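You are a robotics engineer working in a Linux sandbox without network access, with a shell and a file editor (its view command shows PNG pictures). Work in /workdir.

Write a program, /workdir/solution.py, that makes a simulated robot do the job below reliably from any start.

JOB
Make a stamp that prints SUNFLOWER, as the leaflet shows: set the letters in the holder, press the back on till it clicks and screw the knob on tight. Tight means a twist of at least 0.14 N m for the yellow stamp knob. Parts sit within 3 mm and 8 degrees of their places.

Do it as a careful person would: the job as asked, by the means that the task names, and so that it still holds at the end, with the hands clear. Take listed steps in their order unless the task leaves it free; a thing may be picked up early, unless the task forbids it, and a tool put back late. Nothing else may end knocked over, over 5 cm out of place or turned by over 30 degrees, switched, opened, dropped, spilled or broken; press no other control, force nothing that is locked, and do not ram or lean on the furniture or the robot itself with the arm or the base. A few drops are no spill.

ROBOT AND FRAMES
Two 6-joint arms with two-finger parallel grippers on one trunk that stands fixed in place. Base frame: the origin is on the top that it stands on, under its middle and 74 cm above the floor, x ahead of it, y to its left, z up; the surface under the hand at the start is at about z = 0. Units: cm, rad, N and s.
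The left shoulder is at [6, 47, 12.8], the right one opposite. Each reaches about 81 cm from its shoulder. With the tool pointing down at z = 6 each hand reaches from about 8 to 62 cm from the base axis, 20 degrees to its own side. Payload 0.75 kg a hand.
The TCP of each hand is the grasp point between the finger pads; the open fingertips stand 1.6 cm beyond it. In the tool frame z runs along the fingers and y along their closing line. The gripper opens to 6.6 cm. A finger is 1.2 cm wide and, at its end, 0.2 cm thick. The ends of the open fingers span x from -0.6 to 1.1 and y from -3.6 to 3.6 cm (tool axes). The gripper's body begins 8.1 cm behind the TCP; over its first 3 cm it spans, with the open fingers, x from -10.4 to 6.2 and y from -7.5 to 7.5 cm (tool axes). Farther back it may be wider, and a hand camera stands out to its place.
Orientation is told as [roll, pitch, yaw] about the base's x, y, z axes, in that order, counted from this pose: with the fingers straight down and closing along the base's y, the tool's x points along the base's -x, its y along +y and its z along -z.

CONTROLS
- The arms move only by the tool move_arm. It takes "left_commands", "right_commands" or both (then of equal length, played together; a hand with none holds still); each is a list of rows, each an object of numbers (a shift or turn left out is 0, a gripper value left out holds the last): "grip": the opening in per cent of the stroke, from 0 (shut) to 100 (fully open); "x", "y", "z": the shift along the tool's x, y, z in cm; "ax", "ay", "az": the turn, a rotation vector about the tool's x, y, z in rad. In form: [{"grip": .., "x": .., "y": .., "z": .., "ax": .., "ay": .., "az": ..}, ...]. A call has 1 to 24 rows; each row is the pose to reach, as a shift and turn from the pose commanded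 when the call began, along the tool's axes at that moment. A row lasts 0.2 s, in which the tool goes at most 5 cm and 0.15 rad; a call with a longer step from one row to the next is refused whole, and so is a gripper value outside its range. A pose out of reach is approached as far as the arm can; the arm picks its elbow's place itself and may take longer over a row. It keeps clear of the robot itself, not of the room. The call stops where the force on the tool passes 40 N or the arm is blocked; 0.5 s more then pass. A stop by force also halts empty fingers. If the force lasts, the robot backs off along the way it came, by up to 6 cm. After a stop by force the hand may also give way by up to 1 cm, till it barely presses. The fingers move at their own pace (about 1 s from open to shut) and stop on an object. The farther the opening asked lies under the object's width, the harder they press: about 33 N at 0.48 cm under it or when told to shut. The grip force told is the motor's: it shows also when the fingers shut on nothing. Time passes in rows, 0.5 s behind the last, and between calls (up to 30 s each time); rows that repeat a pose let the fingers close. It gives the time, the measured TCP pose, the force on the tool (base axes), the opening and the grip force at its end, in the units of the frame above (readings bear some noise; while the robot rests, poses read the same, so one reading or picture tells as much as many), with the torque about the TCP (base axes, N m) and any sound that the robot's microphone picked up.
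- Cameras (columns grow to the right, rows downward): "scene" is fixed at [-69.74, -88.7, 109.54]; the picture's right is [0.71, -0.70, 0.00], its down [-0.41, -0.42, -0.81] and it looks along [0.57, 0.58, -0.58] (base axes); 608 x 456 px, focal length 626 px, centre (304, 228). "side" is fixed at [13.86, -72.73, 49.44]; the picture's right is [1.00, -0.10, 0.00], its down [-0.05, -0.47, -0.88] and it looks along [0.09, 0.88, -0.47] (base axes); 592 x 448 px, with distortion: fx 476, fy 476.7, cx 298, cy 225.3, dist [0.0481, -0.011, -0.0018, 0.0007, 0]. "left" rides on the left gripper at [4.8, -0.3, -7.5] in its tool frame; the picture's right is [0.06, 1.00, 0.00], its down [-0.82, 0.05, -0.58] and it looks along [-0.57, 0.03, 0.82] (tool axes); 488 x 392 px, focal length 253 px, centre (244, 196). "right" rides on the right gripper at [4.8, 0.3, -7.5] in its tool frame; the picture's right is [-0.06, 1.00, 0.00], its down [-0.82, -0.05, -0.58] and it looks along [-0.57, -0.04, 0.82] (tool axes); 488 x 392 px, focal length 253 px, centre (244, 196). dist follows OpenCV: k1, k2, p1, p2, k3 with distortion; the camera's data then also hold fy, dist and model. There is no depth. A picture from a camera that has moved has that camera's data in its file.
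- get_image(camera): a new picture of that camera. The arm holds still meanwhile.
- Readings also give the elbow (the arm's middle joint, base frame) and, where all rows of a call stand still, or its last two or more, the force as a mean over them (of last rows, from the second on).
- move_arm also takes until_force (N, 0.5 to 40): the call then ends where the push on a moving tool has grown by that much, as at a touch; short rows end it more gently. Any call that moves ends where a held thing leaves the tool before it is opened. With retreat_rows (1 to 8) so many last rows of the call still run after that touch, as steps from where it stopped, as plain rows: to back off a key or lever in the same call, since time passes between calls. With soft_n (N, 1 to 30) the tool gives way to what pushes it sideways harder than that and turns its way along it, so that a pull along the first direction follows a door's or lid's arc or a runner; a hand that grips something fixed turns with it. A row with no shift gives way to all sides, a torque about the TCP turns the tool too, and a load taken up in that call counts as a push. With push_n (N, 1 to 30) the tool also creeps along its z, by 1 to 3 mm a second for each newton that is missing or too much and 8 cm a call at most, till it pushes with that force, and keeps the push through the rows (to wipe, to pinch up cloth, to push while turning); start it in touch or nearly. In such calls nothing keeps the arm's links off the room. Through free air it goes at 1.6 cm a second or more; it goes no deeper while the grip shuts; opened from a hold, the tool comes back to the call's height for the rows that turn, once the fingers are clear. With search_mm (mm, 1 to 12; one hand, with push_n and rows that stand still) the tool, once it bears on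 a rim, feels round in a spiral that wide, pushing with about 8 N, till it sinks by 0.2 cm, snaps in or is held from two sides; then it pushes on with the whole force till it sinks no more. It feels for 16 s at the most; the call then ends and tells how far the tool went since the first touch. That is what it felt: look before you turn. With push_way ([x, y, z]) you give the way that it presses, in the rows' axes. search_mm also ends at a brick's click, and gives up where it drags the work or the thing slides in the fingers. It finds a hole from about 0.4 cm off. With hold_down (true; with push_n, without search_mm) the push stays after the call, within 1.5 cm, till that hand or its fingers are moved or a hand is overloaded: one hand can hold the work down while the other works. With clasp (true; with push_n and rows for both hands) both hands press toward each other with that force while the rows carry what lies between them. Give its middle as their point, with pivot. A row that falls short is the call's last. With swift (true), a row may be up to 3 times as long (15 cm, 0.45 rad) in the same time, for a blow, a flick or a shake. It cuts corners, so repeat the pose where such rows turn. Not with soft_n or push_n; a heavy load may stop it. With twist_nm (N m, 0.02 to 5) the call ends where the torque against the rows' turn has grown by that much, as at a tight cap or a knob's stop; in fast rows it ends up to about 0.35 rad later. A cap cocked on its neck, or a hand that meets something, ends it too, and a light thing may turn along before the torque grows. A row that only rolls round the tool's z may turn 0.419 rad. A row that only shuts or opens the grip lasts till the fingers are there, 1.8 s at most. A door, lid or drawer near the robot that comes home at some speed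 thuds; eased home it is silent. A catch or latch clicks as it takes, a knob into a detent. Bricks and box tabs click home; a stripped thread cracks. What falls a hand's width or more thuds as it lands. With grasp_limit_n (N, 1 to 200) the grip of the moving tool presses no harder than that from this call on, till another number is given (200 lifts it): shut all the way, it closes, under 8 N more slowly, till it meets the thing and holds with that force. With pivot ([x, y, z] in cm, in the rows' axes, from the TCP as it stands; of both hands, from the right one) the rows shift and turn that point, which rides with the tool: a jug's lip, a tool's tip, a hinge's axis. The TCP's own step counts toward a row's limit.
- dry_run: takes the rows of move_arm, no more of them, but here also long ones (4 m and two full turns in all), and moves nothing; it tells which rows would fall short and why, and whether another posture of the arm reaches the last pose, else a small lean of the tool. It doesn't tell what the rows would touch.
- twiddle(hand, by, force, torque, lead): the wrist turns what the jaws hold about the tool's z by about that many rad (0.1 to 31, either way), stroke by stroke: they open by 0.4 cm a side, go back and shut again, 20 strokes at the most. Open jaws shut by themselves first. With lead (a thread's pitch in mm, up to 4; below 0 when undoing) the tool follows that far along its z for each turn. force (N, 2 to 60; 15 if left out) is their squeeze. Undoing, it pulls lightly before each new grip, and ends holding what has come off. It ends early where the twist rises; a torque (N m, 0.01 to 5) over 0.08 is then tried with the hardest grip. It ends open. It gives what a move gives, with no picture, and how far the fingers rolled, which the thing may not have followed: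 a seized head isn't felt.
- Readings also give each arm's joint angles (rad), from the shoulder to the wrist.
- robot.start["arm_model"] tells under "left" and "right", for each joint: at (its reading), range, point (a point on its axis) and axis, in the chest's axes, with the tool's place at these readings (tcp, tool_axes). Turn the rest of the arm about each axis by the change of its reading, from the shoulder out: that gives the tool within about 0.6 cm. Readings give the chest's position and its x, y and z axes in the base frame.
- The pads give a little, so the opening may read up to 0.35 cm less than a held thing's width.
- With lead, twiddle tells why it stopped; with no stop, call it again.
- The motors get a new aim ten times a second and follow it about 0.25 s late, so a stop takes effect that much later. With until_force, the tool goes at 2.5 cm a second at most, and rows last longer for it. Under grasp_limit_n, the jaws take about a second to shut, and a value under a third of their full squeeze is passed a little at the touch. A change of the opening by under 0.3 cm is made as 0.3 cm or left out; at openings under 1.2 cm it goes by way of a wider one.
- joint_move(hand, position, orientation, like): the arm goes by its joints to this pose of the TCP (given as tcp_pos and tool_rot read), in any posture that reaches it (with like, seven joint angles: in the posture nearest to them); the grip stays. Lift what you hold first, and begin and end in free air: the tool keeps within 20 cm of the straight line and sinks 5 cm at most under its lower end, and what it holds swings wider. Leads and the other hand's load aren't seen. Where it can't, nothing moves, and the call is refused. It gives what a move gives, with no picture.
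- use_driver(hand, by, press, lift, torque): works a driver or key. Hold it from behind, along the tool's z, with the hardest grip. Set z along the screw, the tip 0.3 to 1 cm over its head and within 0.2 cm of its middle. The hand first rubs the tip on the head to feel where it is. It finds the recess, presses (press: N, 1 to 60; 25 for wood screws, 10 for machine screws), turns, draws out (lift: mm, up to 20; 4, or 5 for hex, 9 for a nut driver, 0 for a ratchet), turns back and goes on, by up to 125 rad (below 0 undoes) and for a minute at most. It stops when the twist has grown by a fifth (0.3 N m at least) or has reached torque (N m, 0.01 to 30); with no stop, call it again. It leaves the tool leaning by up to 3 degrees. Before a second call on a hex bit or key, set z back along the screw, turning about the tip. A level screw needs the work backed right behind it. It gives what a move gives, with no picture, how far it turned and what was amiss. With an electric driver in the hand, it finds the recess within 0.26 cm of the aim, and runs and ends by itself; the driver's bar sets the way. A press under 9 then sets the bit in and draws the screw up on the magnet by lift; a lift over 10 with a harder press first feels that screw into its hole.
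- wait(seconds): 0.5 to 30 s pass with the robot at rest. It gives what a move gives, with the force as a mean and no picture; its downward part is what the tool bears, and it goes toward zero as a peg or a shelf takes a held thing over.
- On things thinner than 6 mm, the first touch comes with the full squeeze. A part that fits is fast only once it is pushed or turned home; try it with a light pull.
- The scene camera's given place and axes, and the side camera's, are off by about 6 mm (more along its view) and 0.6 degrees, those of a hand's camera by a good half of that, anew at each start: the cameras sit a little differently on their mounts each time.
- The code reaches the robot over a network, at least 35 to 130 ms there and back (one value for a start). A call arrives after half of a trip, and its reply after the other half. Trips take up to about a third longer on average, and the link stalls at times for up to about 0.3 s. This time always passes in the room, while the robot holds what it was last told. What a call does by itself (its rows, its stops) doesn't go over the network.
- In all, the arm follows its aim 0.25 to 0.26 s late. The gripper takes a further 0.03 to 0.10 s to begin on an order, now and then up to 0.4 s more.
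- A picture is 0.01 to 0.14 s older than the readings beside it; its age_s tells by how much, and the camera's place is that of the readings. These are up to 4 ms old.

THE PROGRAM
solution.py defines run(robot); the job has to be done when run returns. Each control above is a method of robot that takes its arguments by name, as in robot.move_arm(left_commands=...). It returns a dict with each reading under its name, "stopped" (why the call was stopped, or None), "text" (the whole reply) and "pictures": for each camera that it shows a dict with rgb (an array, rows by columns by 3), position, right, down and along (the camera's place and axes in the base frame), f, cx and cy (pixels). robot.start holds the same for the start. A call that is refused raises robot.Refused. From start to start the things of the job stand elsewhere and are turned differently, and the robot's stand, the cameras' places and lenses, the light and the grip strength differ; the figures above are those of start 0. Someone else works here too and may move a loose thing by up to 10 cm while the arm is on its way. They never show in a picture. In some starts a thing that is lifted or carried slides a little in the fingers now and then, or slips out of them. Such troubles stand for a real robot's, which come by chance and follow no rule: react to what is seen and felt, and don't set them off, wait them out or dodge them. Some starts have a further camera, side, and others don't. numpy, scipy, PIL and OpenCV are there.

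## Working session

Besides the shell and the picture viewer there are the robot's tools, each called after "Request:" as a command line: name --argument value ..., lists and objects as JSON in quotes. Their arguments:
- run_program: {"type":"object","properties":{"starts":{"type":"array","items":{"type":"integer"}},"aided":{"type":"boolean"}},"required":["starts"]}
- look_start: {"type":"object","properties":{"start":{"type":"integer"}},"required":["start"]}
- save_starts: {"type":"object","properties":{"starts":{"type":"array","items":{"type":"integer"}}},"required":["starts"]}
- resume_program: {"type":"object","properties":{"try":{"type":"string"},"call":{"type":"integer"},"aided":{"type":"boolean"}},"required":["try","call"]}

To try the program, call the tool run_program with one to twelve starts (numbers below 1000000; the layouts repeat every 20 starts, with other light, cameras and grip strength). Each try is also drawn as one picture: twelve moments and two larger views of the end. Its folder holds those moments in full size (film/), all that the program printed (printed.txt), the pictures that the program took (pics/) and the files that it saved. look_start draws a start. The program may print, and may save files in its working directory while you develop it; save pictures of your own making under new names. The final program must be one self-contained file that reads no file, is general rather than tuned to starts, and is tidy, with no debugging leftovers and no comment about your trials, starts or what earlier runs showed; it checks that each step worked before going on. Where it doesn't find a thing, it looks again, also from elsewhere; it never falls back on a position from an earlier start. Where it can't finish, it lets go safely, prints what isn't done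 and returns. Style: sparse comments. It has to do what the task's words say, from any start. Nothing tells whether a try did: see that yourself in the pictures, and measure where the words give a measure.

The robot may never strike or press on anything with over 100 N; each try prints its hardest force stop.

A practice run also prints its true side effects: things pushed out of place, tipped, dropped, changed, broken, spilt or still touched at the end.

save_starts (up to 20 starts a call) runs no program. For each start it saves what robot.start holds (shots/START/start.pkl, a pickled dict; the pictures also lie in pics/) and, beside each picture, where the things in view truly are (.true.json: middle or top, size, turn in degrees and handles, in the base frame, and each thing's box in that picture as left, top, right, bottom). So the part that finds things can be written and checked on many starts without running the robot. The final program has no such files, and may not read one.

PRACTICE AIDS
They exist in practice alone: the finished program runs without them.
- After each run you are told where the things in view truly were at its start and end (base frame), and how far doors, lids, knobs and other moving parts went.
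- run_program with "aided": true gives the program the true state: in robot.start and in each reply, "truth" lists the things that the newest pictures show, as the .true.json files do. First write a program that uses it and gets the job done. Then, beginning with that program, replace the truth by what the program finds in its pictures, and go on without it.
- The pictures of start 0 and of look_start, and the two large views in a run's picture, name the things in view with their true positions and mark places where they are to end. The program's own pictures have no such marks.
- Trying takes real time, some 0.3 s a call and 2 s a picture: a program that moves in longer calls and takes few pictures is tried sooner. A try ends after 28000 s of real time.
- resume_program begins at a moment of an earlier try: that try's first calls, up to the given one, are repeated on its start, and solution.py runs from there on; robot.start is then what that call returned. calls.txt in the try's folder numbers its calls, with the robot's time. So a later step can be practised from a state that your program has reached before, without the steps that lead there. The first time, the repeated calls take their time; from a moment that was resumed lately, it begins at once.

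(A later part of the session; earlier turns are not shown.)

View /workdir/tmp/a.png

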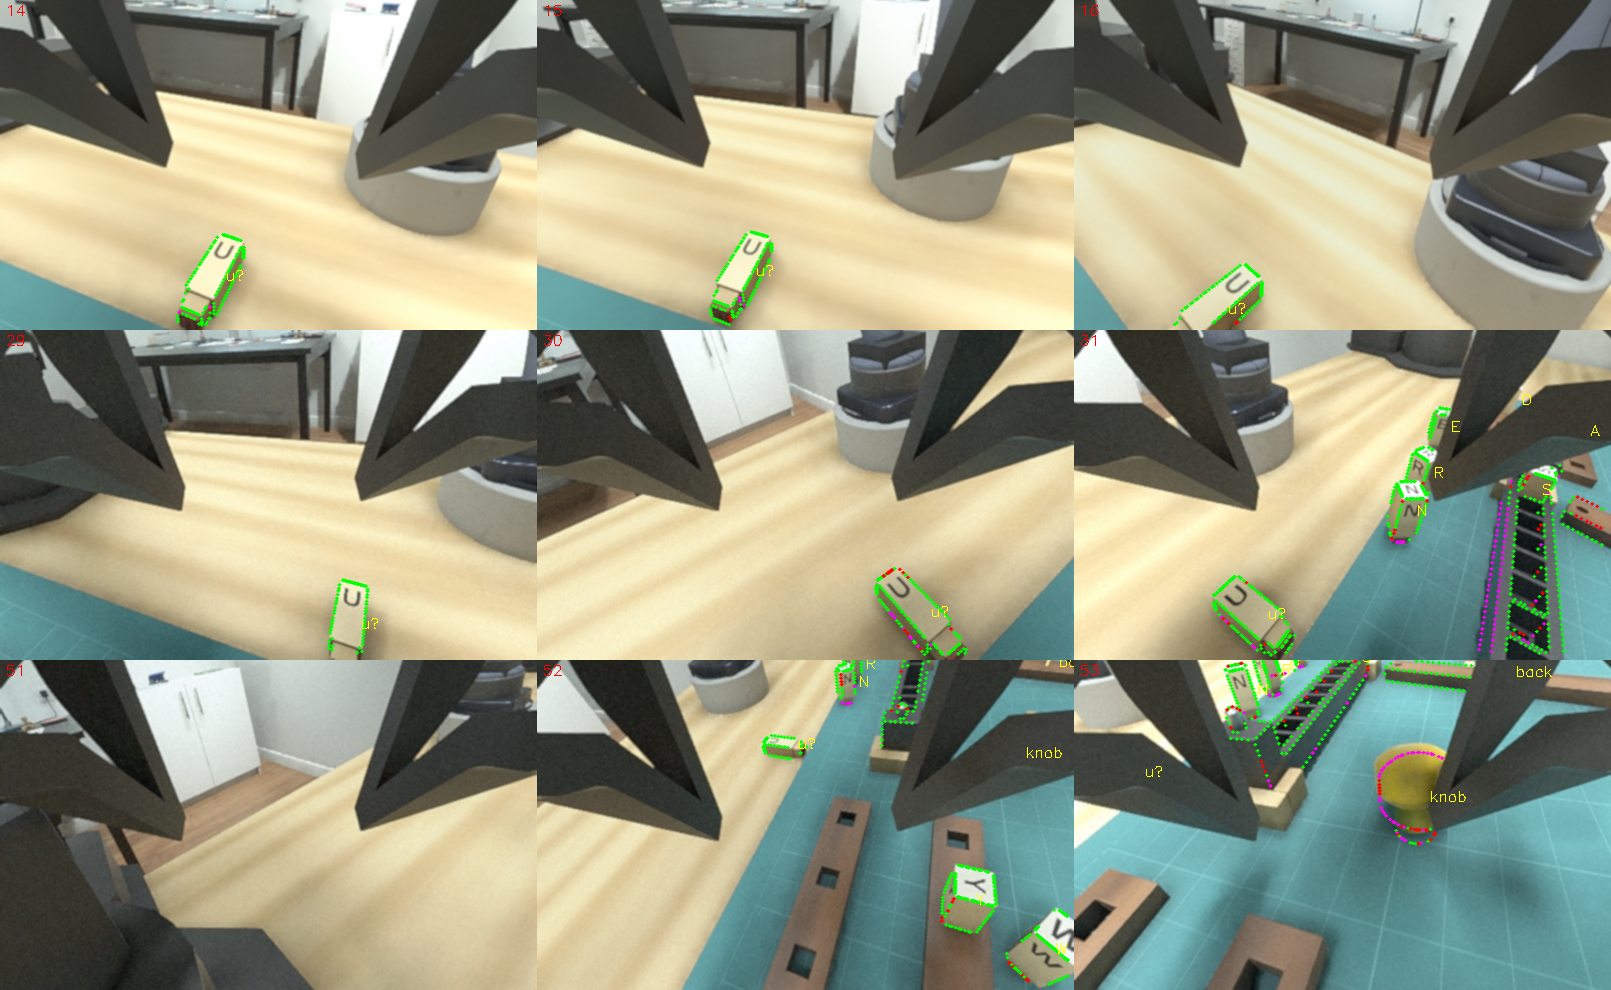

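```bash
cd /workdir; grep -n "out of reach\|stopped in" runs/020_start3/texts.txt | cut -c1-330; sed 's/!! stops so far: 1, the hardest at 40 N//' runs/020_start3/log.txt | grep -v ">> scan\|c[0-9]* *$" | awk '$1>640 && $1<1075' | grep -v " look " | cut -c1-170;  tail -8 runs/020_start3/log.txt | cut -c1-200
```

```text
132:132 move_arm right {'right_commands': 19} [5.65, -35.8, 12.62] [1.9, 2.6, 0.6] [0.04, -0.12, -0.02] 6.61 time: 300.7 | right hand out of reach, approached as far as the arm can: row 14 (row 14: the arm would meet the robot's body; short by 0.6 cm and 0.035 rad)
138:138 move_arm right {'right_commands': 10} [36.5, -14.42, 3.22] [2.5, 5.6, 4.8] [0.04, -0.26, 0.09] 6.61 time: 310.8 | stops so far: 1, the hardest at 40 N | stopped in row 7 (right hand): the force on the tool passed its limit at 40 N (the readings are from after the stop); the commanded pose is now the measured one
599:599 move_arm right {'right_commands': 24} [15.72, -45.42, 14.92] [-3.2, -0.9, -1.4] [-0.06, 0.05, 0.0] 6.61 time: 1067.1 | right hand out of reach, approached as far as the arm can: row 20 (row 20: the arm would meet the robot's body; short by 0.8 cm and 0.017 rad) | stops so far: 2, the hardest at 40 N | stopped in row 20 (
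601:601 move_arm right {'right_commands': 8} [14.53, -46.34, 14.17] [3.0, 1.5, 0.6] [0.05, -0.1, 0.0] 6.61 time: 1069.1 | right hand out of reach, approached as far as the arm can: row 3 (row 3: the arm would meet the robot's body; short by 0.9 cm and 0.052 rad) | stops so far: 2, the hardest at 40 N
624:624 move_arm right {'right_commands': 15} [64.02, -33.1, 43.96] [-2.7, -0.8, -1.6] [0.04, -0.1, 0.0] 6.61 time: 1128.5 | right hand out of reach, approached as far as the arm can: row 8 (row 8: the arm is stretched; short by 0.5 cm and 0.017 rad) | stops so far: 2, the hardest at 40 N
626:626 move_arm right {'right_commands': 24} [49.17, -58.2, 63.91] [-0.8, 0.6, -2.7] [-0.02, -0.05, -0.05] 6.61 time: 1131.9 | right hand out of reach, approached as far as the arm can: row 8 (row 8: the arm is stretched; short by 2.5 cm and 0.035 rad) | stops so far: 2, the hardest at 40 N
627:627 move_arm right {'right_commands': 4} [49.49, -57.61, 63.84] [-1.7, 0.4, -1.4] [-0.04, -0.11, -0.05] 6.61 time: 1132.7 | right hand out of reach, approached as far as the arm can: row 1 (row 1: the arm is stretched; short by 1.9 cm and 0.087 rad) | stops so far: 2, the hardest at 40 N
628:628 move_arm right {'right_commands': 24} [40.28, -55.85, 58.18] [2.6, -1.6, 1.8] [-0.03, -0.09, 0.03] 6.61 time: 1134.5 | right hand out of reach, approached as far as the arm can: row 5 (row 5: joint 6 at its end (1 is at the shoulder); short by 2.7 cm and 0.14 rad) | stops so far: 2, the hardest at 40 N
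629:629 move_arm right {'right_commands': 21} [61.97, -40.67, 48.07] [-3.4, -0.5, -2.9] [0.03, -0.05, -0.03] 6.61 time: 1137.6 | right hand out of reach, approached as far as the arm can: row 13 (row 13: the arm is stretched; short by 2.5 cm and 0.052 rad) | stops so far: 2, the hardest at 40 N
631:631 move_arm right {'right_commands': 24} [53.91, -44.36, 48.88] [4.3, -0.2, 3.1] [0.0, 0.16, -0.02] 6.61 time: 1140.3 | right hand out of reach, approached as far as the arm can: row 3 (row 3: joint 6 at its end (1 is at the shoulder); short by 3.3 cm and 0.105 rad) | stops so far: 2, the hardest at 40 N
633:633 move_arm right {'right_commands': 24} [53.68, -44.44, 48.87] [4.5, 1.4, 4.2] [-0.03, 0.12, -0.03] 6.61 time: 1142.2 | right hand out of reach, approached as far as the arm can: row 1 (row 1: joint 6 at its end (1 is at the shoulder); short by 3.6 cm and 0.122 rad) | stops so far: 2, the hardest at 40 N
636:636 move_arm right {'right_commands': 23} [52.91, -42.93, 47.58] [3.6, 1.2, 3.3] [0.03, 0.11, -0.02] 6.61 time: 1145.4 | right hand out of reach, approached as far as the arm can: row 2 (row 2: joint 6 at its end (1 is at the shoulder); short by 2.1 cm and 0.07 rad) | stops so far: 2, the hardest at 40 N
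638:638 move_arm right {'right_commands': 20} [52.29, -43.51, 48.35] [3.5, 1.0, 2.0] [0.02, -0.07, 0.02] 6.61 time: 1147.2 | right hand out of reach, approached as far as the arm can: row 1 (row 1: joint 6 at its end (1 is at the shoulder); short by 3.4 cm and 0.087 rad) | stops so far: 2, the hardest at 40 N
640:640 move_arm right {'right_commands': 24} [51.17, -44.38, 48.82] [3.6, 1.0, 3.5] [-0.03, 0.11, -0.12] 6.61 time: 1149.0 | right hand out of reach, approached as far as the arm can: row 1 (row 1: joint 6 at its end (1 is at the shoulder); short by 3.6 cm and 0.105 rad) | stops so far: 2, the hardest at 40 N
641:641 move_arm right {'right_commands': 14} [56.78, -31.42, 52.27] [-2.1, -0.8, -2.1] [0.03, -0.1, 0.01] 6.61 time: 1151.6 | right hand out of reach, approached as far as the arm can: row 10 (row 10: the arm is stretched; short by 0.6 cm and 0.035 rad) | stops so far: 2, the hardest at 40 N
643:643 move_arm right {'right_commands': 24} [45.11, -43.91, 47.93] [1.8, 0.6, 2.9] [0.02, 0.1, -0.06] 6.61 time: 1154.5 | right hand out of reach, approached as far as the arm can: row 6 (row 6: joint 6 at its end (1 is at the shoulder); short by 2.1 cm and 0.087 rad) | stops so far: 2, the hardest at 40 N
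646:646 move_arm right {'right_commands': 24} [47.44, -35.77, 46.79] [2.7, 0.5, 3.1] [0.01, 0.08, -0.01] 6.61 time: 1160.1 | right hand out of reach, approached as far as the arm can: row 5 (row 5: joint 6 at its end (1 is at the shoulder); short by 2.0 cm and 0.087 rad) | stops so far: 2, the hardest at 40 N
648:648 move_arm right {'right_commands': 24} [47.01, -35.87, 47.17] [2.8, 2.1, 2.4] [0.07, -0.09, 0.12] 6.61 time: 1161.9 | right hand out of reach, approached as far as the arm can: row 1 (row 1: joint 6 at its end (1 is at the shoulder); short by 4.0 cm and 0.105 rad) | stops so far: 2, the hardest at 40 N
651:651 move_arm right {'right_commands': 24} [46.11, -35.07, 48.78] [2.9, 1.1, 3.0] [0.04, -0.06, 0.09] 6.61 time: 1165.8 | right hand out of reach, approached as far as the arm can: row 3 (row 3: joint 6 at its end (1 is at the shoulder); short by 1.6 cm and 0.087 rad) | stops so far: 2, the hardest at 40 N
654:654 move_arm right {'right_commands': 24} [43.74, -32.78, 49.86] [2.8, 1.9, 1.4] [0.01, -0.07, 0.08] 6.61 time: 1170.2 | right hand out of reach, approached as far as the arm can: row 4 (row 4: joint 6 at its end (1 is at the shoulder); short by 0.8 cm and 0.052 rad) | stops so far: 2, the hardest at 40 N
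657:657 move_arm right {'right_commands': 24} [43.59, -32.57, 50.1] [2.6, 0.8, 1.8] [0.02, -0.05, 0.07] 6.61 time: 1172.8 | right hand out of reach, approached as far as the arm can: row 1 (row 1: joint 6 at its end (1 is at the shoulder); short by 2.2 cm and 0.105 rad) | stops so far: 2, the hardest at 40 N
660:660 move_arm right {'right_commands': 20} [38.59, -32.9, 54.0] [1.2, 2.6, 2.6] [0.0, 0.07, -0.09] 6.61 time: 1178.0 | right hand out of reach, approached as far as the arm can: row 5 (row 5: joint 6 at its end (1 is at the shoulder); short by 1.1 cm and 0.052 rad) | stops so far: 2, the hardest at 40 N
662:662 move_arm right {'right_commands': 24} [38.29, -33.09, 53.97] [2.5, 0.9, 0.4] [-0.01, -0.03, 0.04] 6.61 time: 1180.0 | right hand out of reach, approached as far as the arm can: row 1 (row 1: joint 6 at its end (1 is at the shoulder); short by 3.1 cm and 0.14 rad) | stops so far: 2, the hardest at 40 N
667:667 move_arm right {'right_commands': 18} [23.98, -12.5, 47.3] [1.2, 3.2, 1.6] [0.02, 0.03, 0.11] 6.61 time: 1190.6 | right hand out of reach, approached as far as the arm can: row 6 (row 6: the arm would meet the robot's body; short by 1.4 cm and 0.052 rad) | stops so far: 2, the hardest at 40 N
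669:669 move_arm right {'right_commands': 24} [23.94, -12.51, 47.28] [1.8, 3.0, 2.1] [-0.01, 0.04, 0.08] 6.61 time: 1192.4 | right hand out of reach, approached as far as the arm can: row 1 (row 1: the arm would meet the robot's body; short by 3.6 cm and 0.14 rad) | stops so far: 2, the hardest at 40 N
672:672 move_arm right {'right_commands': 24} [23.3, -12.72, 47.05] [1.8, 2.9, 1.8] [0.02, 0.03, 0.09] 6.61 time: 1194.9 | right hand out of reach, approached as far as the arm can: row 1 (row 1: the arm would meet the robot's body; short by 2.2 cm and 0.087 rad) | stops so far: 2, the hardest at 40 N
675:675 move_arm right {'right_commands': 24} [18.83, -14.98, 45.05] [0.7, 1.8, 1.2] [-0.05, 0.04, 0.1] 6.61 time: 1198.5 | right hand out of reach, approached as far as the arm can: row 3 (row 3: the arm would meet the robot's body; short by 2.4 cm and 0.087 rad) | stops so far: 2, the hardest at 40 N
678:678 move_arm right {'right_commands': 24} [17.9, -15.39, 44.07] [1.7, 2.5, 2.2] [-0.09, 0.03, 0.04] 6.61 time: 1201.3 | right hand out of reach, approached as far as the arm can: row 1 (row 1: the arm would meet the robot's body; short by 1.6 cm and 0.07 rad) | stops so far: 2, the hardest at 40 N
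681:681 move_arm right {'right_commands': 24} [6.62, -14.29, 31.52] [0.8, 2.2, 1.9] [-0.08, 0.0, 0.04] 6.61 time: 1205.9 | right hand out of reach, approached as far as the arm can: row 6 (row 6: the arm would meet the robot's body; short by 1.4 cm and 0.052 rad) | stops so far: 2, the hardest at 40 N
684:684 move_arm right {'right_commands': 24} [1.69, -14.83, 21.51] [1.4, 3.4, -0.4] [-0.01, 0.0, 0.1] 6.61 time: 1210.3 | right hand out of reach, approached as far as the arm can: row 2 (row 2: the arm would meet the robot's body; short by 4.4 cm and 0.105 rad) | stops so far: 2, the hardest at 40 N
695:695 move_arm right {'right_commands': 24} [-0.55, -14.61, 18.69] [-0.8, -2.7, 0.9] [-0.11, -0.04, -0.02] 6.61 time: 1245.8 | right hand out of reach, approached as far as the arm can: row 11 (row 11: joint 6 at its end (1 is at the shoulder); short by 0.9 cm and 0.122 rad) | stops so far: 2, the hardest at 40 N
696:696 move_arm right {'right_commands': 11} [-0.62, -14.53, 18.83] [-0.7, -3.1, 0.1] [-0.04, 0.06, 0.02] 6.61 time: 1246.5 | right hand out of reach, approached as far as the arm can: row 1 (row 1: joint 6 at its end (1 is at the shoulder); short by 0.4 cm and 0.087 rad) | stops so far: 2, the hardest at 40 N
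698:698 move_arm right {'right_commands': 24} [1.98, -14.33, 22.29] [0.7, -0.1, 1.9] [-0.11, -0.04, -0.03] 6.61 time: 1248.7 | right hand out of reach, approached as far as the arm can: row 3 (row 3: the arm would meet the robot's body; short by 0.7 cm and 0.07 rad) | stops so far: 2, the hardest at 40 N
699:699 move_arm right {'right_commands': 11} [1.84, -17.94, 18.79] [-0.5, 1.0, 2.5] [-0.09, -0.04, -0.05] 6.61 time: 1249.9 | right hand out of reach, approached as far as the arm can: row 3 (row 3: joint 6 at its end (1 is at the shoulder); short by 3.1 cm and 0.087 rad) | stops so far: 2, the hardest at 40 N
701:701 move_arm right {'right_commands': 24} [4.87, -15.77, 25.7] [1.1, -0.1, -4.0] [0.11, -0.03, 0.05] 6.61 time: 1252.4 | right hand out of reach, approached as far as the arm can: row 3 (row 3: the arm would meet the robot's body; short by 0.5 cm and 0.017 rad) | stops so far: 2, the hardest at 40 N
702:702 move_arm right {'right_commands': 6} [-0.45, -21.62, 13.5] [1.7, 0.5, 3.5] [-0.03, 0.05, -0.03] 6.61 time: 1254.2 | right hand out of reach, approached as far as the arm can: row 6 (row 6: the arm would meet the robot's body; short by 0.8 cm and 0.035 rad) | stops so far: 2, the hardest at 40 N
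704:704 move_arm right {'right_commands': 24} [-0.39, -21.31, 14.95] [0.6, 0.3, -3.4] [-0.12, -0.05, 0.02] 6.61 time: 1256.1 | right hand out of reach, approached as far as the arm can: row 1 (row 1: the arm would meet the robot's body; short by 0.8 cm and 0.035 rad) | stops so far: 2, the hardest at 40 N
705:705 move_arm right {'right_commands': 15} [0.31, -21.2, 15.13] [0.5, 1.9, -5.1] [0.09, 0.06, 0.0] 6.61 time: 1256.8 | right hand out of reach, approached as far as the arm can: row 1 (row 1: the arm would meet the robot's body; short by 1.0 cm and 0.052 rad) | stops so far: 2, the hardest at 40 N
707:707 move_arm right {'right_commands': 24} [0.33, -21.23, 15.11] [0.5, 1.6, -3.9] [0.09, 0.03, -0.03] 6.61 time: 1258.7 | right hand out of reach, approached as far as the arm can: row 1 (row 1: the arm would meet the robot's body; short by 2.7 cm and 0.14 rad) | stops so far: 2, the hardest at 40 N
708:708 move_arm right {'right_commands': 10} [12.85, -27.88, 10.17] [-4.2, 5.1, 5.6] [-0.37, -0.08, -0.16] 6.61 time: 1260.4 | right hand out of reach, approached as far as the arm can: row 6 (row 6: the arm would meet the robot's body; short by 1.8 cm and 0.07 rad) | stops so far: 2, the hardest at 40 N
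710:710 move_arm right {'right_commands': 24} [12.88, -27.91, 10.16] [-3.4, 4.6, 4.8] [-0.38, -0.05, -0.19] 6.61 time: 1261.7 | right hand out of reach, approached as far as the arm can: row 1 (row 1: the arm would meet the robot's body; short by 2.9 cm and 0.122 rad) | stops so far: 2, the hardest at 40 N
715:715 move_arm right {'right_commands': 23} [15.79, -30.71, 10.72] [-0.1, -1.1, 2.4] [-0.1, -0.03, -0.02] 6.61 time: 1274.7 | right hand out of reach, approached as far as the arm can: row 2 (row 2: the arm would meet the robot's body; short by 2.5 cm and 0.14 rad) | stops so far: 2, the hardest at 40 N
720:720 move_arm right {'right_commands': 24} [17.19, -29.1, 43.89] [-0.5, 1.1, 0.9] [-0.06, 0.01, -0.11] 6.61 time: 1285.5 | right hand out of reach, approached as far as the arm can: row 4 (row 4: joint 5 at its end (1 is at the shoulder); short by 0.9 cm and 0.035 rad) | stops so far: 2, the hardest at 40 N
723:723 move_arm right {'right_commands': 24} [17.54, -29.37, 43.84] [0.3, 1.0, 1.4] [-0.07, 0.02, -0.1] 6.61 time: 1288.1 | right hand out of reach, approached as far as the arm can: row 1 (row 1: joint 5 at its end (1 is at the shoulder); short by 2.7 cm and 0.105 rad) | stops so far: 2, the hardest at 40 N
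754:754 move_arm left {'left_commands': 20} [-0.29, 58.41, 11.73] [2.1, 0.9, 1.1] [-0.07, 0.02, 0.04] 6.61 time: 1382.8 | left hand out of reach, approached as far as the arm can: row 18 (row 18: the arm would meet the robot's body; short by 0.8 cm and 0.017 rad) | stops so far: 2, the hardest at 40 N
770:770 move_arm right {'right_commands': 19} [28.33, -25.93, 25.56] [-0.6, -0.7, 1.7] [0.04, 0.09, 0.06] 6.61 time: 1426.8 | right hand out of reach, approached as far as the arm can: row 17 (row 17: joint 6 at its end (1 is at the shoulder); short by 1.0 cm and 0.035 rad) | stops so far: 2, the hardest at 40 N
772:772 move_arm right {'right_commands': 24} [28.58, -26.11, 25.93] [-0.1, 0.8, 0.4] [-0.05, -0.06, -0.14] 6.61 time: 1428.6 | right hand out of reach, approached as far as the arm can: row 1 (row 1: joint 6 at its end (1 is at the shoulder); short by 1.7 cm and 0.087 rad) | stops so far: 2, the hardest at 40 N
775:775 move_arm right {'right_commands': 24} [29.83, -26.4, 25.89] [2.7, 1.0, 1.2] [-0.04, -0.02, -0.09] 6.61 time: 1431.1 | right hand out of reach, approached as far as the arm can: row 1 (row 1: joint 6 at its end (1 is at the shoulder); short by 1.0 cm and 0.052 rad) | stops so far: 2, the hardest at 40 N
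778:778 move_arm right {'right_commands': 24} [30.54, -27.14, 27.65] [4.0, 1.7, -0.2] [-0.06, 0.01, -0.07] 6.61 time: 1434.8 | right hand out of reach, approached as far as the arm can: row 4 (row 4: joint 6 at its end (1 is at the shoulder); short by 1.9 cm and 0.087 rad) | stops so far: 2, the hardest at 40 N
< truncated lines 50-115 >
..., approached as far as the arm can: row 19 (row 19: the arm would meet the robot's body; short by 0.9 cm and 0.035 rad) | stops so far: 2, the hardest at 40 N
936:936 move_arm right {'right_commands': 17} [20.74, -49.95, 8.86] [2.4, 1.9, -2.0] [0.06, -0.08, 0.05] 6.61 time: 1734.1 | right hand out of reach, approached as far as the arm can: row 15 (row 15: the arm would meet the robot's body; short by 3.5 cm and 0.122 rad) | stops so far: 2, the hardest at 40 N
958:958 move_arm right {'right_commands': 22} [20.73, -50.81, 7.23] [2.1, 1.2, -2.0] [0.08, -0.04, 0.04] 6.61 time: 1799.6 | right hand out of reach, approached as far as the arm can: row 21 (row 21: the arm would meet the robot's body; short by 1.3 cm and 0.035 rad) | stops so far: 2, the hardest at 40 N
962:962 move_arm right {'right_commands': 24} [32.34, -59.44, 12.73] [3.1, 0.1, -2.3] [-0.14, -0.09, 0.0] 6.61 time: 1812.0 | right hand out of reach, approached as far as the arm can: row 24 (row 24: joint 6 at its end (1 is at the shoulder); short by 0.5 cm and 0.035 rad) | stops so far: 2, the hardest at 40 N
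963:963 move_arm right {'right_commands': 2} [32.21, -59.47, 12.65] [2.9, 0.3, -1.4] [-0.14, -0.03, -0.06] 6.61 time: 1812.8 | right hand out of reach, approached as far as the arm can: row 1 (row 1: joint 6 at its end (1 is at the shoulder); short by 0.4 cm and 0.052 rad) | stops so far: 2, the hardest at 40 N
965:965 move_arm right {'right_commands': 24} [47.83, -55.7, 21.37] [-2.5, -0.3, 1.9] [0.11, 0.04, 0.05] 6.61 time: 1815.7 | right hand out of reach, approached as far as the arm can: row 6 (row 6: joint 6 at its end (1 is at the shoulder); short by 3.5 cm and 0.122 rad) | stops so far: 2, the hardest at 40 N
968:968 move_arm right {'right_commands': 24} [50.16, -54.49, 20.71] [-2.4, -0.3, 1.9] [0.09, 0.02, 0.09] 6.61 time: 1818.5 | right hand out of reach, approached as far as the arm can: row 2 (row 2: joint 6 at its end (1 is at the shoulder); short by 3.5 cm and 0.14 rad) | stops so far: 2, the hardest at 40 N
971:971 move_arm right {'right_commands': 21} [26.54, -51.75, 21.33] [-2.9, -1.4, 0.4] [0.1, -0.08, 0.03] 6.61 time: 1823.1 | right hand out of reach, approached as far as the arm can: row 2 (row 2: joint 5 at its end (1 is at the shoulder); short by 3.1 cm and 0.14 rad) | stops so far: 2, the hardest at 40 N
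973:973 move_arm right {'right_commands': 23} [26.66, -51.77, 21.32] [-2.3, -0.6, 0.9] [0.09, 0.0, 0.03] 6.61 time: 1825.0 | right hand out of reach, approached as far as the arm can: row 1 (row 1: joint 5 at its end (1 is at the shoulder); short by 2.9 cm and 0.14 rad) | stops so far: 2, the hardest at 40 N
975:975 move_arm right {'right_commands': 24} [26.83, -51.84, 21.32] [-1.7, -0.7, 1.1] [0.1, -0.03, 0.06] 6.61 time: 1826.8 | right hand out of reach, approached as far as the arm can: row 1 (row 1: joint 5 at its end (1 is at the shoulder); short by 2.4 cm and 0.14 rad) | stops so far: 2, the hardest at 40 N
976:976 move_arm right {'right_commands': 7} [23.83, -51.26, 21.08] [4.2, 0.0, -1.6] [0.02, -0.02, 0.03] 6.61 time: 1828.2 | right hand out of reach, approached as far as the arm can: row 3 (row 3: joint 5 at its end (1 is at the shoulder); short by 0.7 cm and 0.035 rad) | stops so far: 2, the hardest at 40 N
978:978 move_arm right {'right_commands': 24} [24.16, -51.42, 21.25] [-2.8, -0.7, 0.0] [0.08, -0.02, 0.02] 6.61 time: 1830.1 | right hand out of reach, approached as far as the arm can: row 1 (row 1: joint 5 at its end (1 is at the shoulder); short by 1.6 cm and 0.087 rad) | stops so far: 2, the hardest at 40 N
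979:979 move_arm right {'right_commands': 1} [24.16, -51.43, 21.22] [-2.2, -0.7, 0.1] [0.03, -0.06, 0.09] 6.61 time: 1830.9 | right hand out of reach, approached as far as the arm can: row 1 (row 1: joint 5 at its end (1 is at the shoulder); short by 0.4 cm and 0.017 rad) | stops so far: 2, the hardest at 40 N
981:981 move_arm right {'right_commands': 24} [24.26, -51.41, 21.1] [-2.3, -0.4, 1.6] [0.09, -0.03, 0.0] 6.61 time: 1832.7 | right hand out of reach, approached as far as the arm can: row 1 (row 1: joint 5 at its end (1 is at the shoulder); short by 2.5 cm and 0.14 rad) | stops so far: 2, the hardest at 40 N
983:983 move_arm right {'right_commands': 23} [24.33, -51.45, 21.14] [-1.7, -0.8, 0.4] [0.06, 0.0, 0.0] 6.61 time: 1834.5 | right hand out of reach, approached as far as the arm can: row 1 (row 1: joint 5 at its end (1 is at the shoulder); short by 2.0 cm and 0.14 rad) | stops so far: 2, the hardest at 40 N
985:985 move_arm right {'right_commands': 23} [24.52, -51.6, 21.12] [-2.1, -0.7, -0.2] [0.12, -0.04, 0.05] 6.61 time: 1836.3 | right hand out of reach, approached as far as the arm can: row 1 (row 1: joint 5 at its end (1 is at the shoulder); short by 2.8 cm and 0.122 rad) | stops so far: 2, the hardest at 40 N
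987:987 move_arm right {'right_commands': 24} [24.57, -51.6, 21.13] [-2.0, -1.5, 0.0] [0.09, -0.03, 0.02] 6.61 time: 1838.2 | right hand out of reach, approached as far as the arm can: row 1 (row 1: joint 5 at its end (1 is at the shoulder); short by 2.2 cm and 0.14 rad) | stops so far: 2, the hardest at 40 N
988:988 move_arm right {'right_commands': 5} [21.58, -49.85, 20.42] [3.0, 1.6, -0.6] [0.0, 0.01, -0.01] 6.61 time: 1839.3 | right hand out of reach, approached as far as the arm can: row 3 (row 3: joint 5 at its end (1 is at the shoulder); short by 2.0 cm and 0.105 rad) | stops so far: 2, the hardest at 40 N
990:990 move_arm right {'right_commands': 24} [21.62, -49.92, 20.47] [1.3, 0.7, 0.4] [0.01, -0.01, 0.0] 6.61 time: 1841.2 | right hand out of reach, approached as far as the arm can: row 1 (row 1: joint 5 at its end (1 is at the shoulder); short by 2.1 cm and 0.122 rad) | stops so far: 2, the hardest at 40 N
991:991 move_arm right {'right_commands': 4} [20.5, -49.21, 20.32] [2.9, 1.1, -0.8] [0.01, -0.02, 0.05] 6.61 time: 1842.2 | right hand out of reach, approached as far as the arm can: row 2 (row 2: joint 5 at its end (1 is at the shoulder); short by 1.3 cm and 0.07 rad) | stops so far: 2, the hardest at 40 N
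993:993 move_arm right {'right_commands': 22} [20.48, -49.21, 20.33] [0.2, 0.9, -1.3] [0.0, 0.01, -0.04] 6.61 time: 1844.0 | right hand out of reach, approached as far as the arm can: row 1 (row 1: joint 5 at its end (1 is at the shoulder); short by 2.2 cm and 0.14 rad) | stops so far: 2, the hardest at 40 N
995:995 move_arm right {'right_commands': 22} [21.95, -50.08, 20.3] [-2.3, -0.5, -0.2] [0.04, -0.04, 0.0] 6.61 time: 1845.8 | right hand out of reach, approached as far as the arm can: row 1 (row 1: joint 5 at its end (1 is at the shoulder); short by 1.0 cm and 0.052 rad) | stops so far: 2, the hardest at 40 N
997:997 move_arm right {'right_commands': 24} [22.08, -50.17, 20.25] [-2.1, -0.8, 0.6] [0.04, 0.02, -0.02] 6.61 time: 1847.7 | right hand out of reach, approached as far as the arm can: row 1 (row 1: joint 5 at its end (1 is at the shoulder); short by 2.1 cm and 0.122 rad) | stops so far: 2, the hardest at 40 N
998:998 move_arm right {'right_commands': 2} [22.09, -50.17, 20.25] [-1.9, 0.1, 0.0] [0.03, -0.02, -0.03] 6.61 time: 1848.4 | right hand out of reach, approached as far as the arm can: row 1 (row 1: joint 5 at its end (1 is at the shoulder); short by 1.7 cm and 0.052 rad) | stops so far: 2, the hardest at 40 N
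1000:1000 move_arm right {'right_commands': 23} [29.76, -53.17, 19.94] [-2.0, -0.9, 1.3] [0.07, -0.02, 0.02] 6.61 time: 1850.6 | right hand out of reach, approached as far as the arm can: row 3 (row 3: joint 5 at its end (1 is at the shoulder); short by 1.0 cm and 0.052 rad) | stops so far: 2, the hardest at 40 N
1002:1002 move_arm right {'right_commands': 24} [30.07, -53.24, 20.0] [-2.3, -0.3, 0.7] [0.05, 0.01, -0.03] 6.61 time: 1852.4 | right hand out of reach, approached as far as the arm can: row 1 (row 1: joint 5 at its end (1 is at the shoulder); short by 2.6 cm and 0.122 rad) | stops so far: 2, the hardest at 40 N
1003:1003 move_arm right {'right_commands': 12} [29.88, -53.19, 19.82] [-1.9, -0.8, 0.3] [0.06, -0.01, 0.06] 6.61 time: 1853.2 | right hand out of reach, approached as far as the arm can: row 1 (row 1: joint 5 at its end (1 is at the shoulder); short by 1.2 cm and 0.07 rad) | stops so far: 2, the hardest at 40 N
1005:1005 move_arm right {'right_commands': 24} [36.56, -52.7, 13.63] [0.5, 1.6, 5.5] [0.18, 0.04, -0.04] 6.61 time: 1855.8 | right hand out of reach, approached as far as the arm can: row 5 (row 5: joint 5 at its end (1 is at the shoulder); short by 1.2 cm and 0.087 rad) | the right wrist leant on something, up to 28 N | stops 
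1006:1006 move_arm right {'right_commands': 8} [34.35, -53.37, 12.52] [-2.5, -0.8, 1.2] [0.09, -0.01, 0.0] 6.61 time: 1856.9 | the right wrist leant on something, up to 30 N | stops so far: 3, the hardest at 40 N | stopped in row 3 (right hand): the arm was blocked; the commanded pose is now the measured one
 642.7 c312    picked 1.39 [-2.9, 0.2, -4.7, 10.6, -29.5, -7.2]
 650.7 c317    lower [-1.2, 1.0, 46.2, -0.5, -0.0, 0.8] [-1.9, 4.9, -1.1]
 656.7 c323    lower [-2.4, 1.7, 24.7, 3.4, 6.0, 0.3] [-1.3, 4.5, 0.2]
 660.8 c327    before [-0.3, -0.4, 16.5, -2.7, -1.2, -4.6] [0.9, -2.1, -0.1]
 669.7 c330    felt [-2.6, 0.4, 12.3, -6.8, 4.7, -0.9] [1.9, -5.4, -0.6]
 675.7 c336    lower [-1.0, -0.5, 26.7, -2.3, -0.5, -6.5] [1.0, -0.6, 0.2]
 680.5 c341    before [-1.6, -0.7, 17.4, -2.4, 0.6, -4.6] [-0.8, 2.1, 0.4]
 689.4 c344    felt [-2.3, 0.2, 12.7, -9.9, 5.8, -3.2] [3.6, -8.1, -1.9]
 693.2 c347    lower [-0.6, -0.2, 27.2, 0.1, 0.5, 4.6] [-1.8, 4.6, -0.9]
 698.0 c352    before [-1.6, -1.7, 17.5, -6.3, 3.7, -1.9] [2.1, -6.8, 1.4]
 706.9 c355    felt [-2.4, -0.4, 12.2, -9.9, 3.6, 1.0] [4.6, -5.8, -0.7]
 706.9 c355 SETBACK it does not go in ['make', 'g', 'set_letter', 'insert_peg']
 709.6 c358 >> put_down
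 722.8 c366 >> set_letter 5
 722.8 c366 PLAN O [-2.37, -0.29, 3.04] up1.00 left pitch -15.33 cost 0.0 final 0.0s
 733.3 c376    picked 1.39 [-0.3, 0.1, -1.2, 1.3, -1.0, -2.0]
 742.0 c382    lower [-1.2, -0.2, 45.7, 1.5, 1.6, 1.3] [-2.0, 3.4, -0.7]
 746.5 c386    lower [-0.6, -0.4, 26.7, 0.1, 2.6, -1.1] [-1.5, 4.5, -0.3]
 751.3 c391    before [-1.0, 0.9, 20.2, -1.1, -0.1, -2.5] [2.6, -4.8, -0.4]
 760.4 c394    felt [-2.1, 0.3, 13.0, -8.1, 1.5, -0.8] [3.6, -5.2, 0.0]
 766.6 c400    lower [-1.8, 1.0, 25.3, 0.4, 1.6, -2.6] [-0.1, -0.8, 1.0]
 771.5 c405    before [-1.0, -0.4, 17.4, -0.9, 2.9, -1.3] [0.9, -1.8, -0.5]
 780.4 c408    felt [-1.9, 0.3, 13.3, -9.9, -0.8, -0.3] [3.1, -6.3, -0.5]
 786.5 c414    lower [-1.8, 2.2, 24.5, 5.3, 2.3, -0.5] [0.9, -0.4, 1.3]
 791.3 c419    before [-1.6, -1.0, 17.2, -1.0, 3.7, 1.0] [-2.1, 4.4, -0.2]
 800.3 c422    felt [-2.1, -0.3, 13.2, -6.9, 1.9, -0.0] [3.6, -5.8, 0.4]
 800.3 c422 SETBACK it does not go in ['make', 'g', 'set_letter', 'insert_peg']
 803.0 c425 >> put_down
 815.8 c433 >> set_letter 5
 815.8 c433 PLAN O [-1.83, -1.06, 3.06] up1.00 left pitch -15.41 cost 0.0 final 0.0s
 826.8 c443    picked 1.39 [-3.0, -0.2, -2.9, -9.5, -21.3, 3.1]
 835.0 c449    lower [-0.7, -1.6, 47.1, -6.0, 0.8, -1.2] [-1.2, 3.3, 0.2]
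 840.8 c455    lower [-1.4, 0.8, 25.4, 3.2, 3.9, -0.2] [-1.7, 3.6, -1.3]
 844.1 c458    before [-0.1, -0.2, 16.8, -0.3, 0.8, 0.1] [1.4, -2.2, -0.9]
 849.6 c460    felt [-0.1, 0.5, 10.8, -8.1, 0.1, -3.7] [2.7, -6.0, -1.0]
 854.1 c464 >> set_letter 6
 854.1 c464 PLAN W [0.03, -22.56, 3.03] up1.00 right pitch -15.01 cost 0.0 final 0.0s
 876.4 c474    picked 1.39 [0.1, 0.1, 0.9, 8.4, 4.5, -4.1]
 883.0 c478    lower [-0.7, -0.7, 45.9, -6.6, -0.1, 5.8] [0.1, 0.6, 1.1]
 885.3 c480    lower [-0.3, 0.1, 25.6, 2.7, 3.4, 3.0] [0.3, 0.5, 2.0]
 889.2 c483    before [0.0, -0.4, 16.7, -1.5, 1.5, -3.3] [-1.1, -2.9, -1.2]
 891.4 c484    felt [0.5, 1.0, 9.0, 3.4, -3.3, 0.2] [1.4, 1.0, 1.0]
 895.8 c488 >> set_letter 7
 895.8 c488 PLAN E [-15.51, 12.61, 3.03] up1.00 left pitch -15.04 cost 0.0 final 0.0s
 919.0 c499    picked 1.39 [0.9, -0.1, 0.6, -1.5, -25.4, 0.2]
 928.9 c504    lower [-0.4, 0.2, 46.5, -1.1, 3.7, -1.1] [-1.5, 4.7, -1.5]
 934.7 c510    lower [-1.2, 0.1, 27.9, 0.4, 0.3, -3.7] [-2.9, 5.4, -0.5]
 939.7 c515    before [-0.1, -0.7, 16.4, -4.4, -2.1, -0.2] [1.1, -1.3, -0.3]
 948.6 c518    felt [-2.8, 0.0, 14.2, -9.5, 1.2, -4.5] [4.1, -7.0, -0.2]
 954.6 c524    lower [-1.0, 1.6, 23.9, 4.7, 4.6, -0.6] [1.0, -3.2, 0.7]
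 959.4 c529    before [-0.2, -1.4, 18.6, -3.6, 0.5, 0.8] [-1.2, 2.3, -1.0]
 968.5 c532    felt [-1.4, -1.2, 14.3, -9.9, 5.1, -0.3] [2.1, -5.2, 0.2]
 970.0 c534 SETBACK it has shifted in the fingers ['set_letter', 'insert_peg', 'g', 'lower']
 973.7 c537 >> put_down
 988.2 c545 >> set_letter 7
 988.2 c545 PLAN E [-13.16, -3.84, 3.07] up1.00 left pitch -15.23 cost 0.0 final 0.0s
1000.5 c555    picked 1.39 [0.3, -0.1, 2.5, -9.2, -10.4, 4.5]
1008.2 c560    lower [-0.3, 0.6, 46.0, 0.7, 1.8, -2.3] [-1.9, 5.7, -1.3]
1011.7 c563    lower [-0.0, 0.1, 25.9, -0.3, -1.9, -2.0] [-2.4, 5.5, 0.1]
1016.6 c568    before [-0.4, -0.4, 16.6, -0.9, -0.1, 1.3] [-2.5, 5.7, -0.7]
1018.7 c569    felt [-0.9, -0.1, 9.6, -7.6, 3.8, 0.6] [1.1, -2.6, 2.1]
1023.2 c573 >> set_letter 8
1023.2 c573 PLAN R [-14.67, 4.41, 3.12] up1.00 right pitch -15.35 cost 0.0 final 0.0s
1040.5 c581    picked 1.39 [0.8, -0.0, -0.3, -7.3, -34.2, 2.7]
1046.6 c585    lower [-0.0, 0.7, 44.8, 6.3, 2.8, 1.4] [1.1, 0.6, 1.6]
1050.5 c588    lower [-0.0, -0.8, 25.4, -4.6, -1.1, -3.0] [0.6, 1.6, 0.3]
1055.3 c593    before [-0.3, -1.3, 16.7, -3.9, 2.5, 2.5] [-0.3, -1.5, -1.8]
1057.5 c594    felt [-0.5, -0.4, 8.7, 1.0, -0.5, 1.9] [-0.6, 0.9, 1.0]
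1062.0 c598 >> set_letter 1
1067.1 c599    !! right hand out of reach, approached as far as the arm can: row 20 (row 20: the arm would meet the robot's body; short by 0.8 cm and 0.017 rad) | stops s
1067.1 c599 SETBACK stopped in row 20 (right hand): the arm was blocked (arm near the robot's body); the commanded pose is now the measured one ['swing', 'swing', 'follow
1067.1 c599 >> set_letter 1
1067.9 c600    !! stops so far: 2, the hardest at 40 N
1069.1 c601    !! right hand out of reach, approached as far as the arm can: row 3 (row 3: the arm would meet the robot's body; short by 0.9 cm and 0.052 rad) | stops so 
1856.9 c1006    !! the right wrist leant on something, up to 30 N | stops so far: 3, the hardest at 40 N | stopped in row 3 (right hand): the arm was blocked; the commanded pose is now the measured on
1856.9 c1006 SETBACK stopped in row 3 (right hand): the arm was blocked; the commanded pose is now the measured one ['swing', 'swing', 'follow', 'order']
1856.9 c1006 SETBACK a pose is out of reach ['recover', 'rise', 'line', 'joints']
1856.9 c1006 SETBACK a pose is out of reach ['recover', 'rise', 'line', 'joints']
1856.9 c1006 SETBACK a pose is out of reach ['recover', 'rise', 'line', 'joints']
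1856.9 c1006 SETBACK a pose is out of reach ['recover', 'rise', 'line', 'joints']
1856.9 c1006 SETBACK a pose is out of reach ['recover', 'rise', 'line', 'joints']
1856.9 c1006 SETBACK a pose is out of reach ['recover', 'rise', 'line', 'joints']
```

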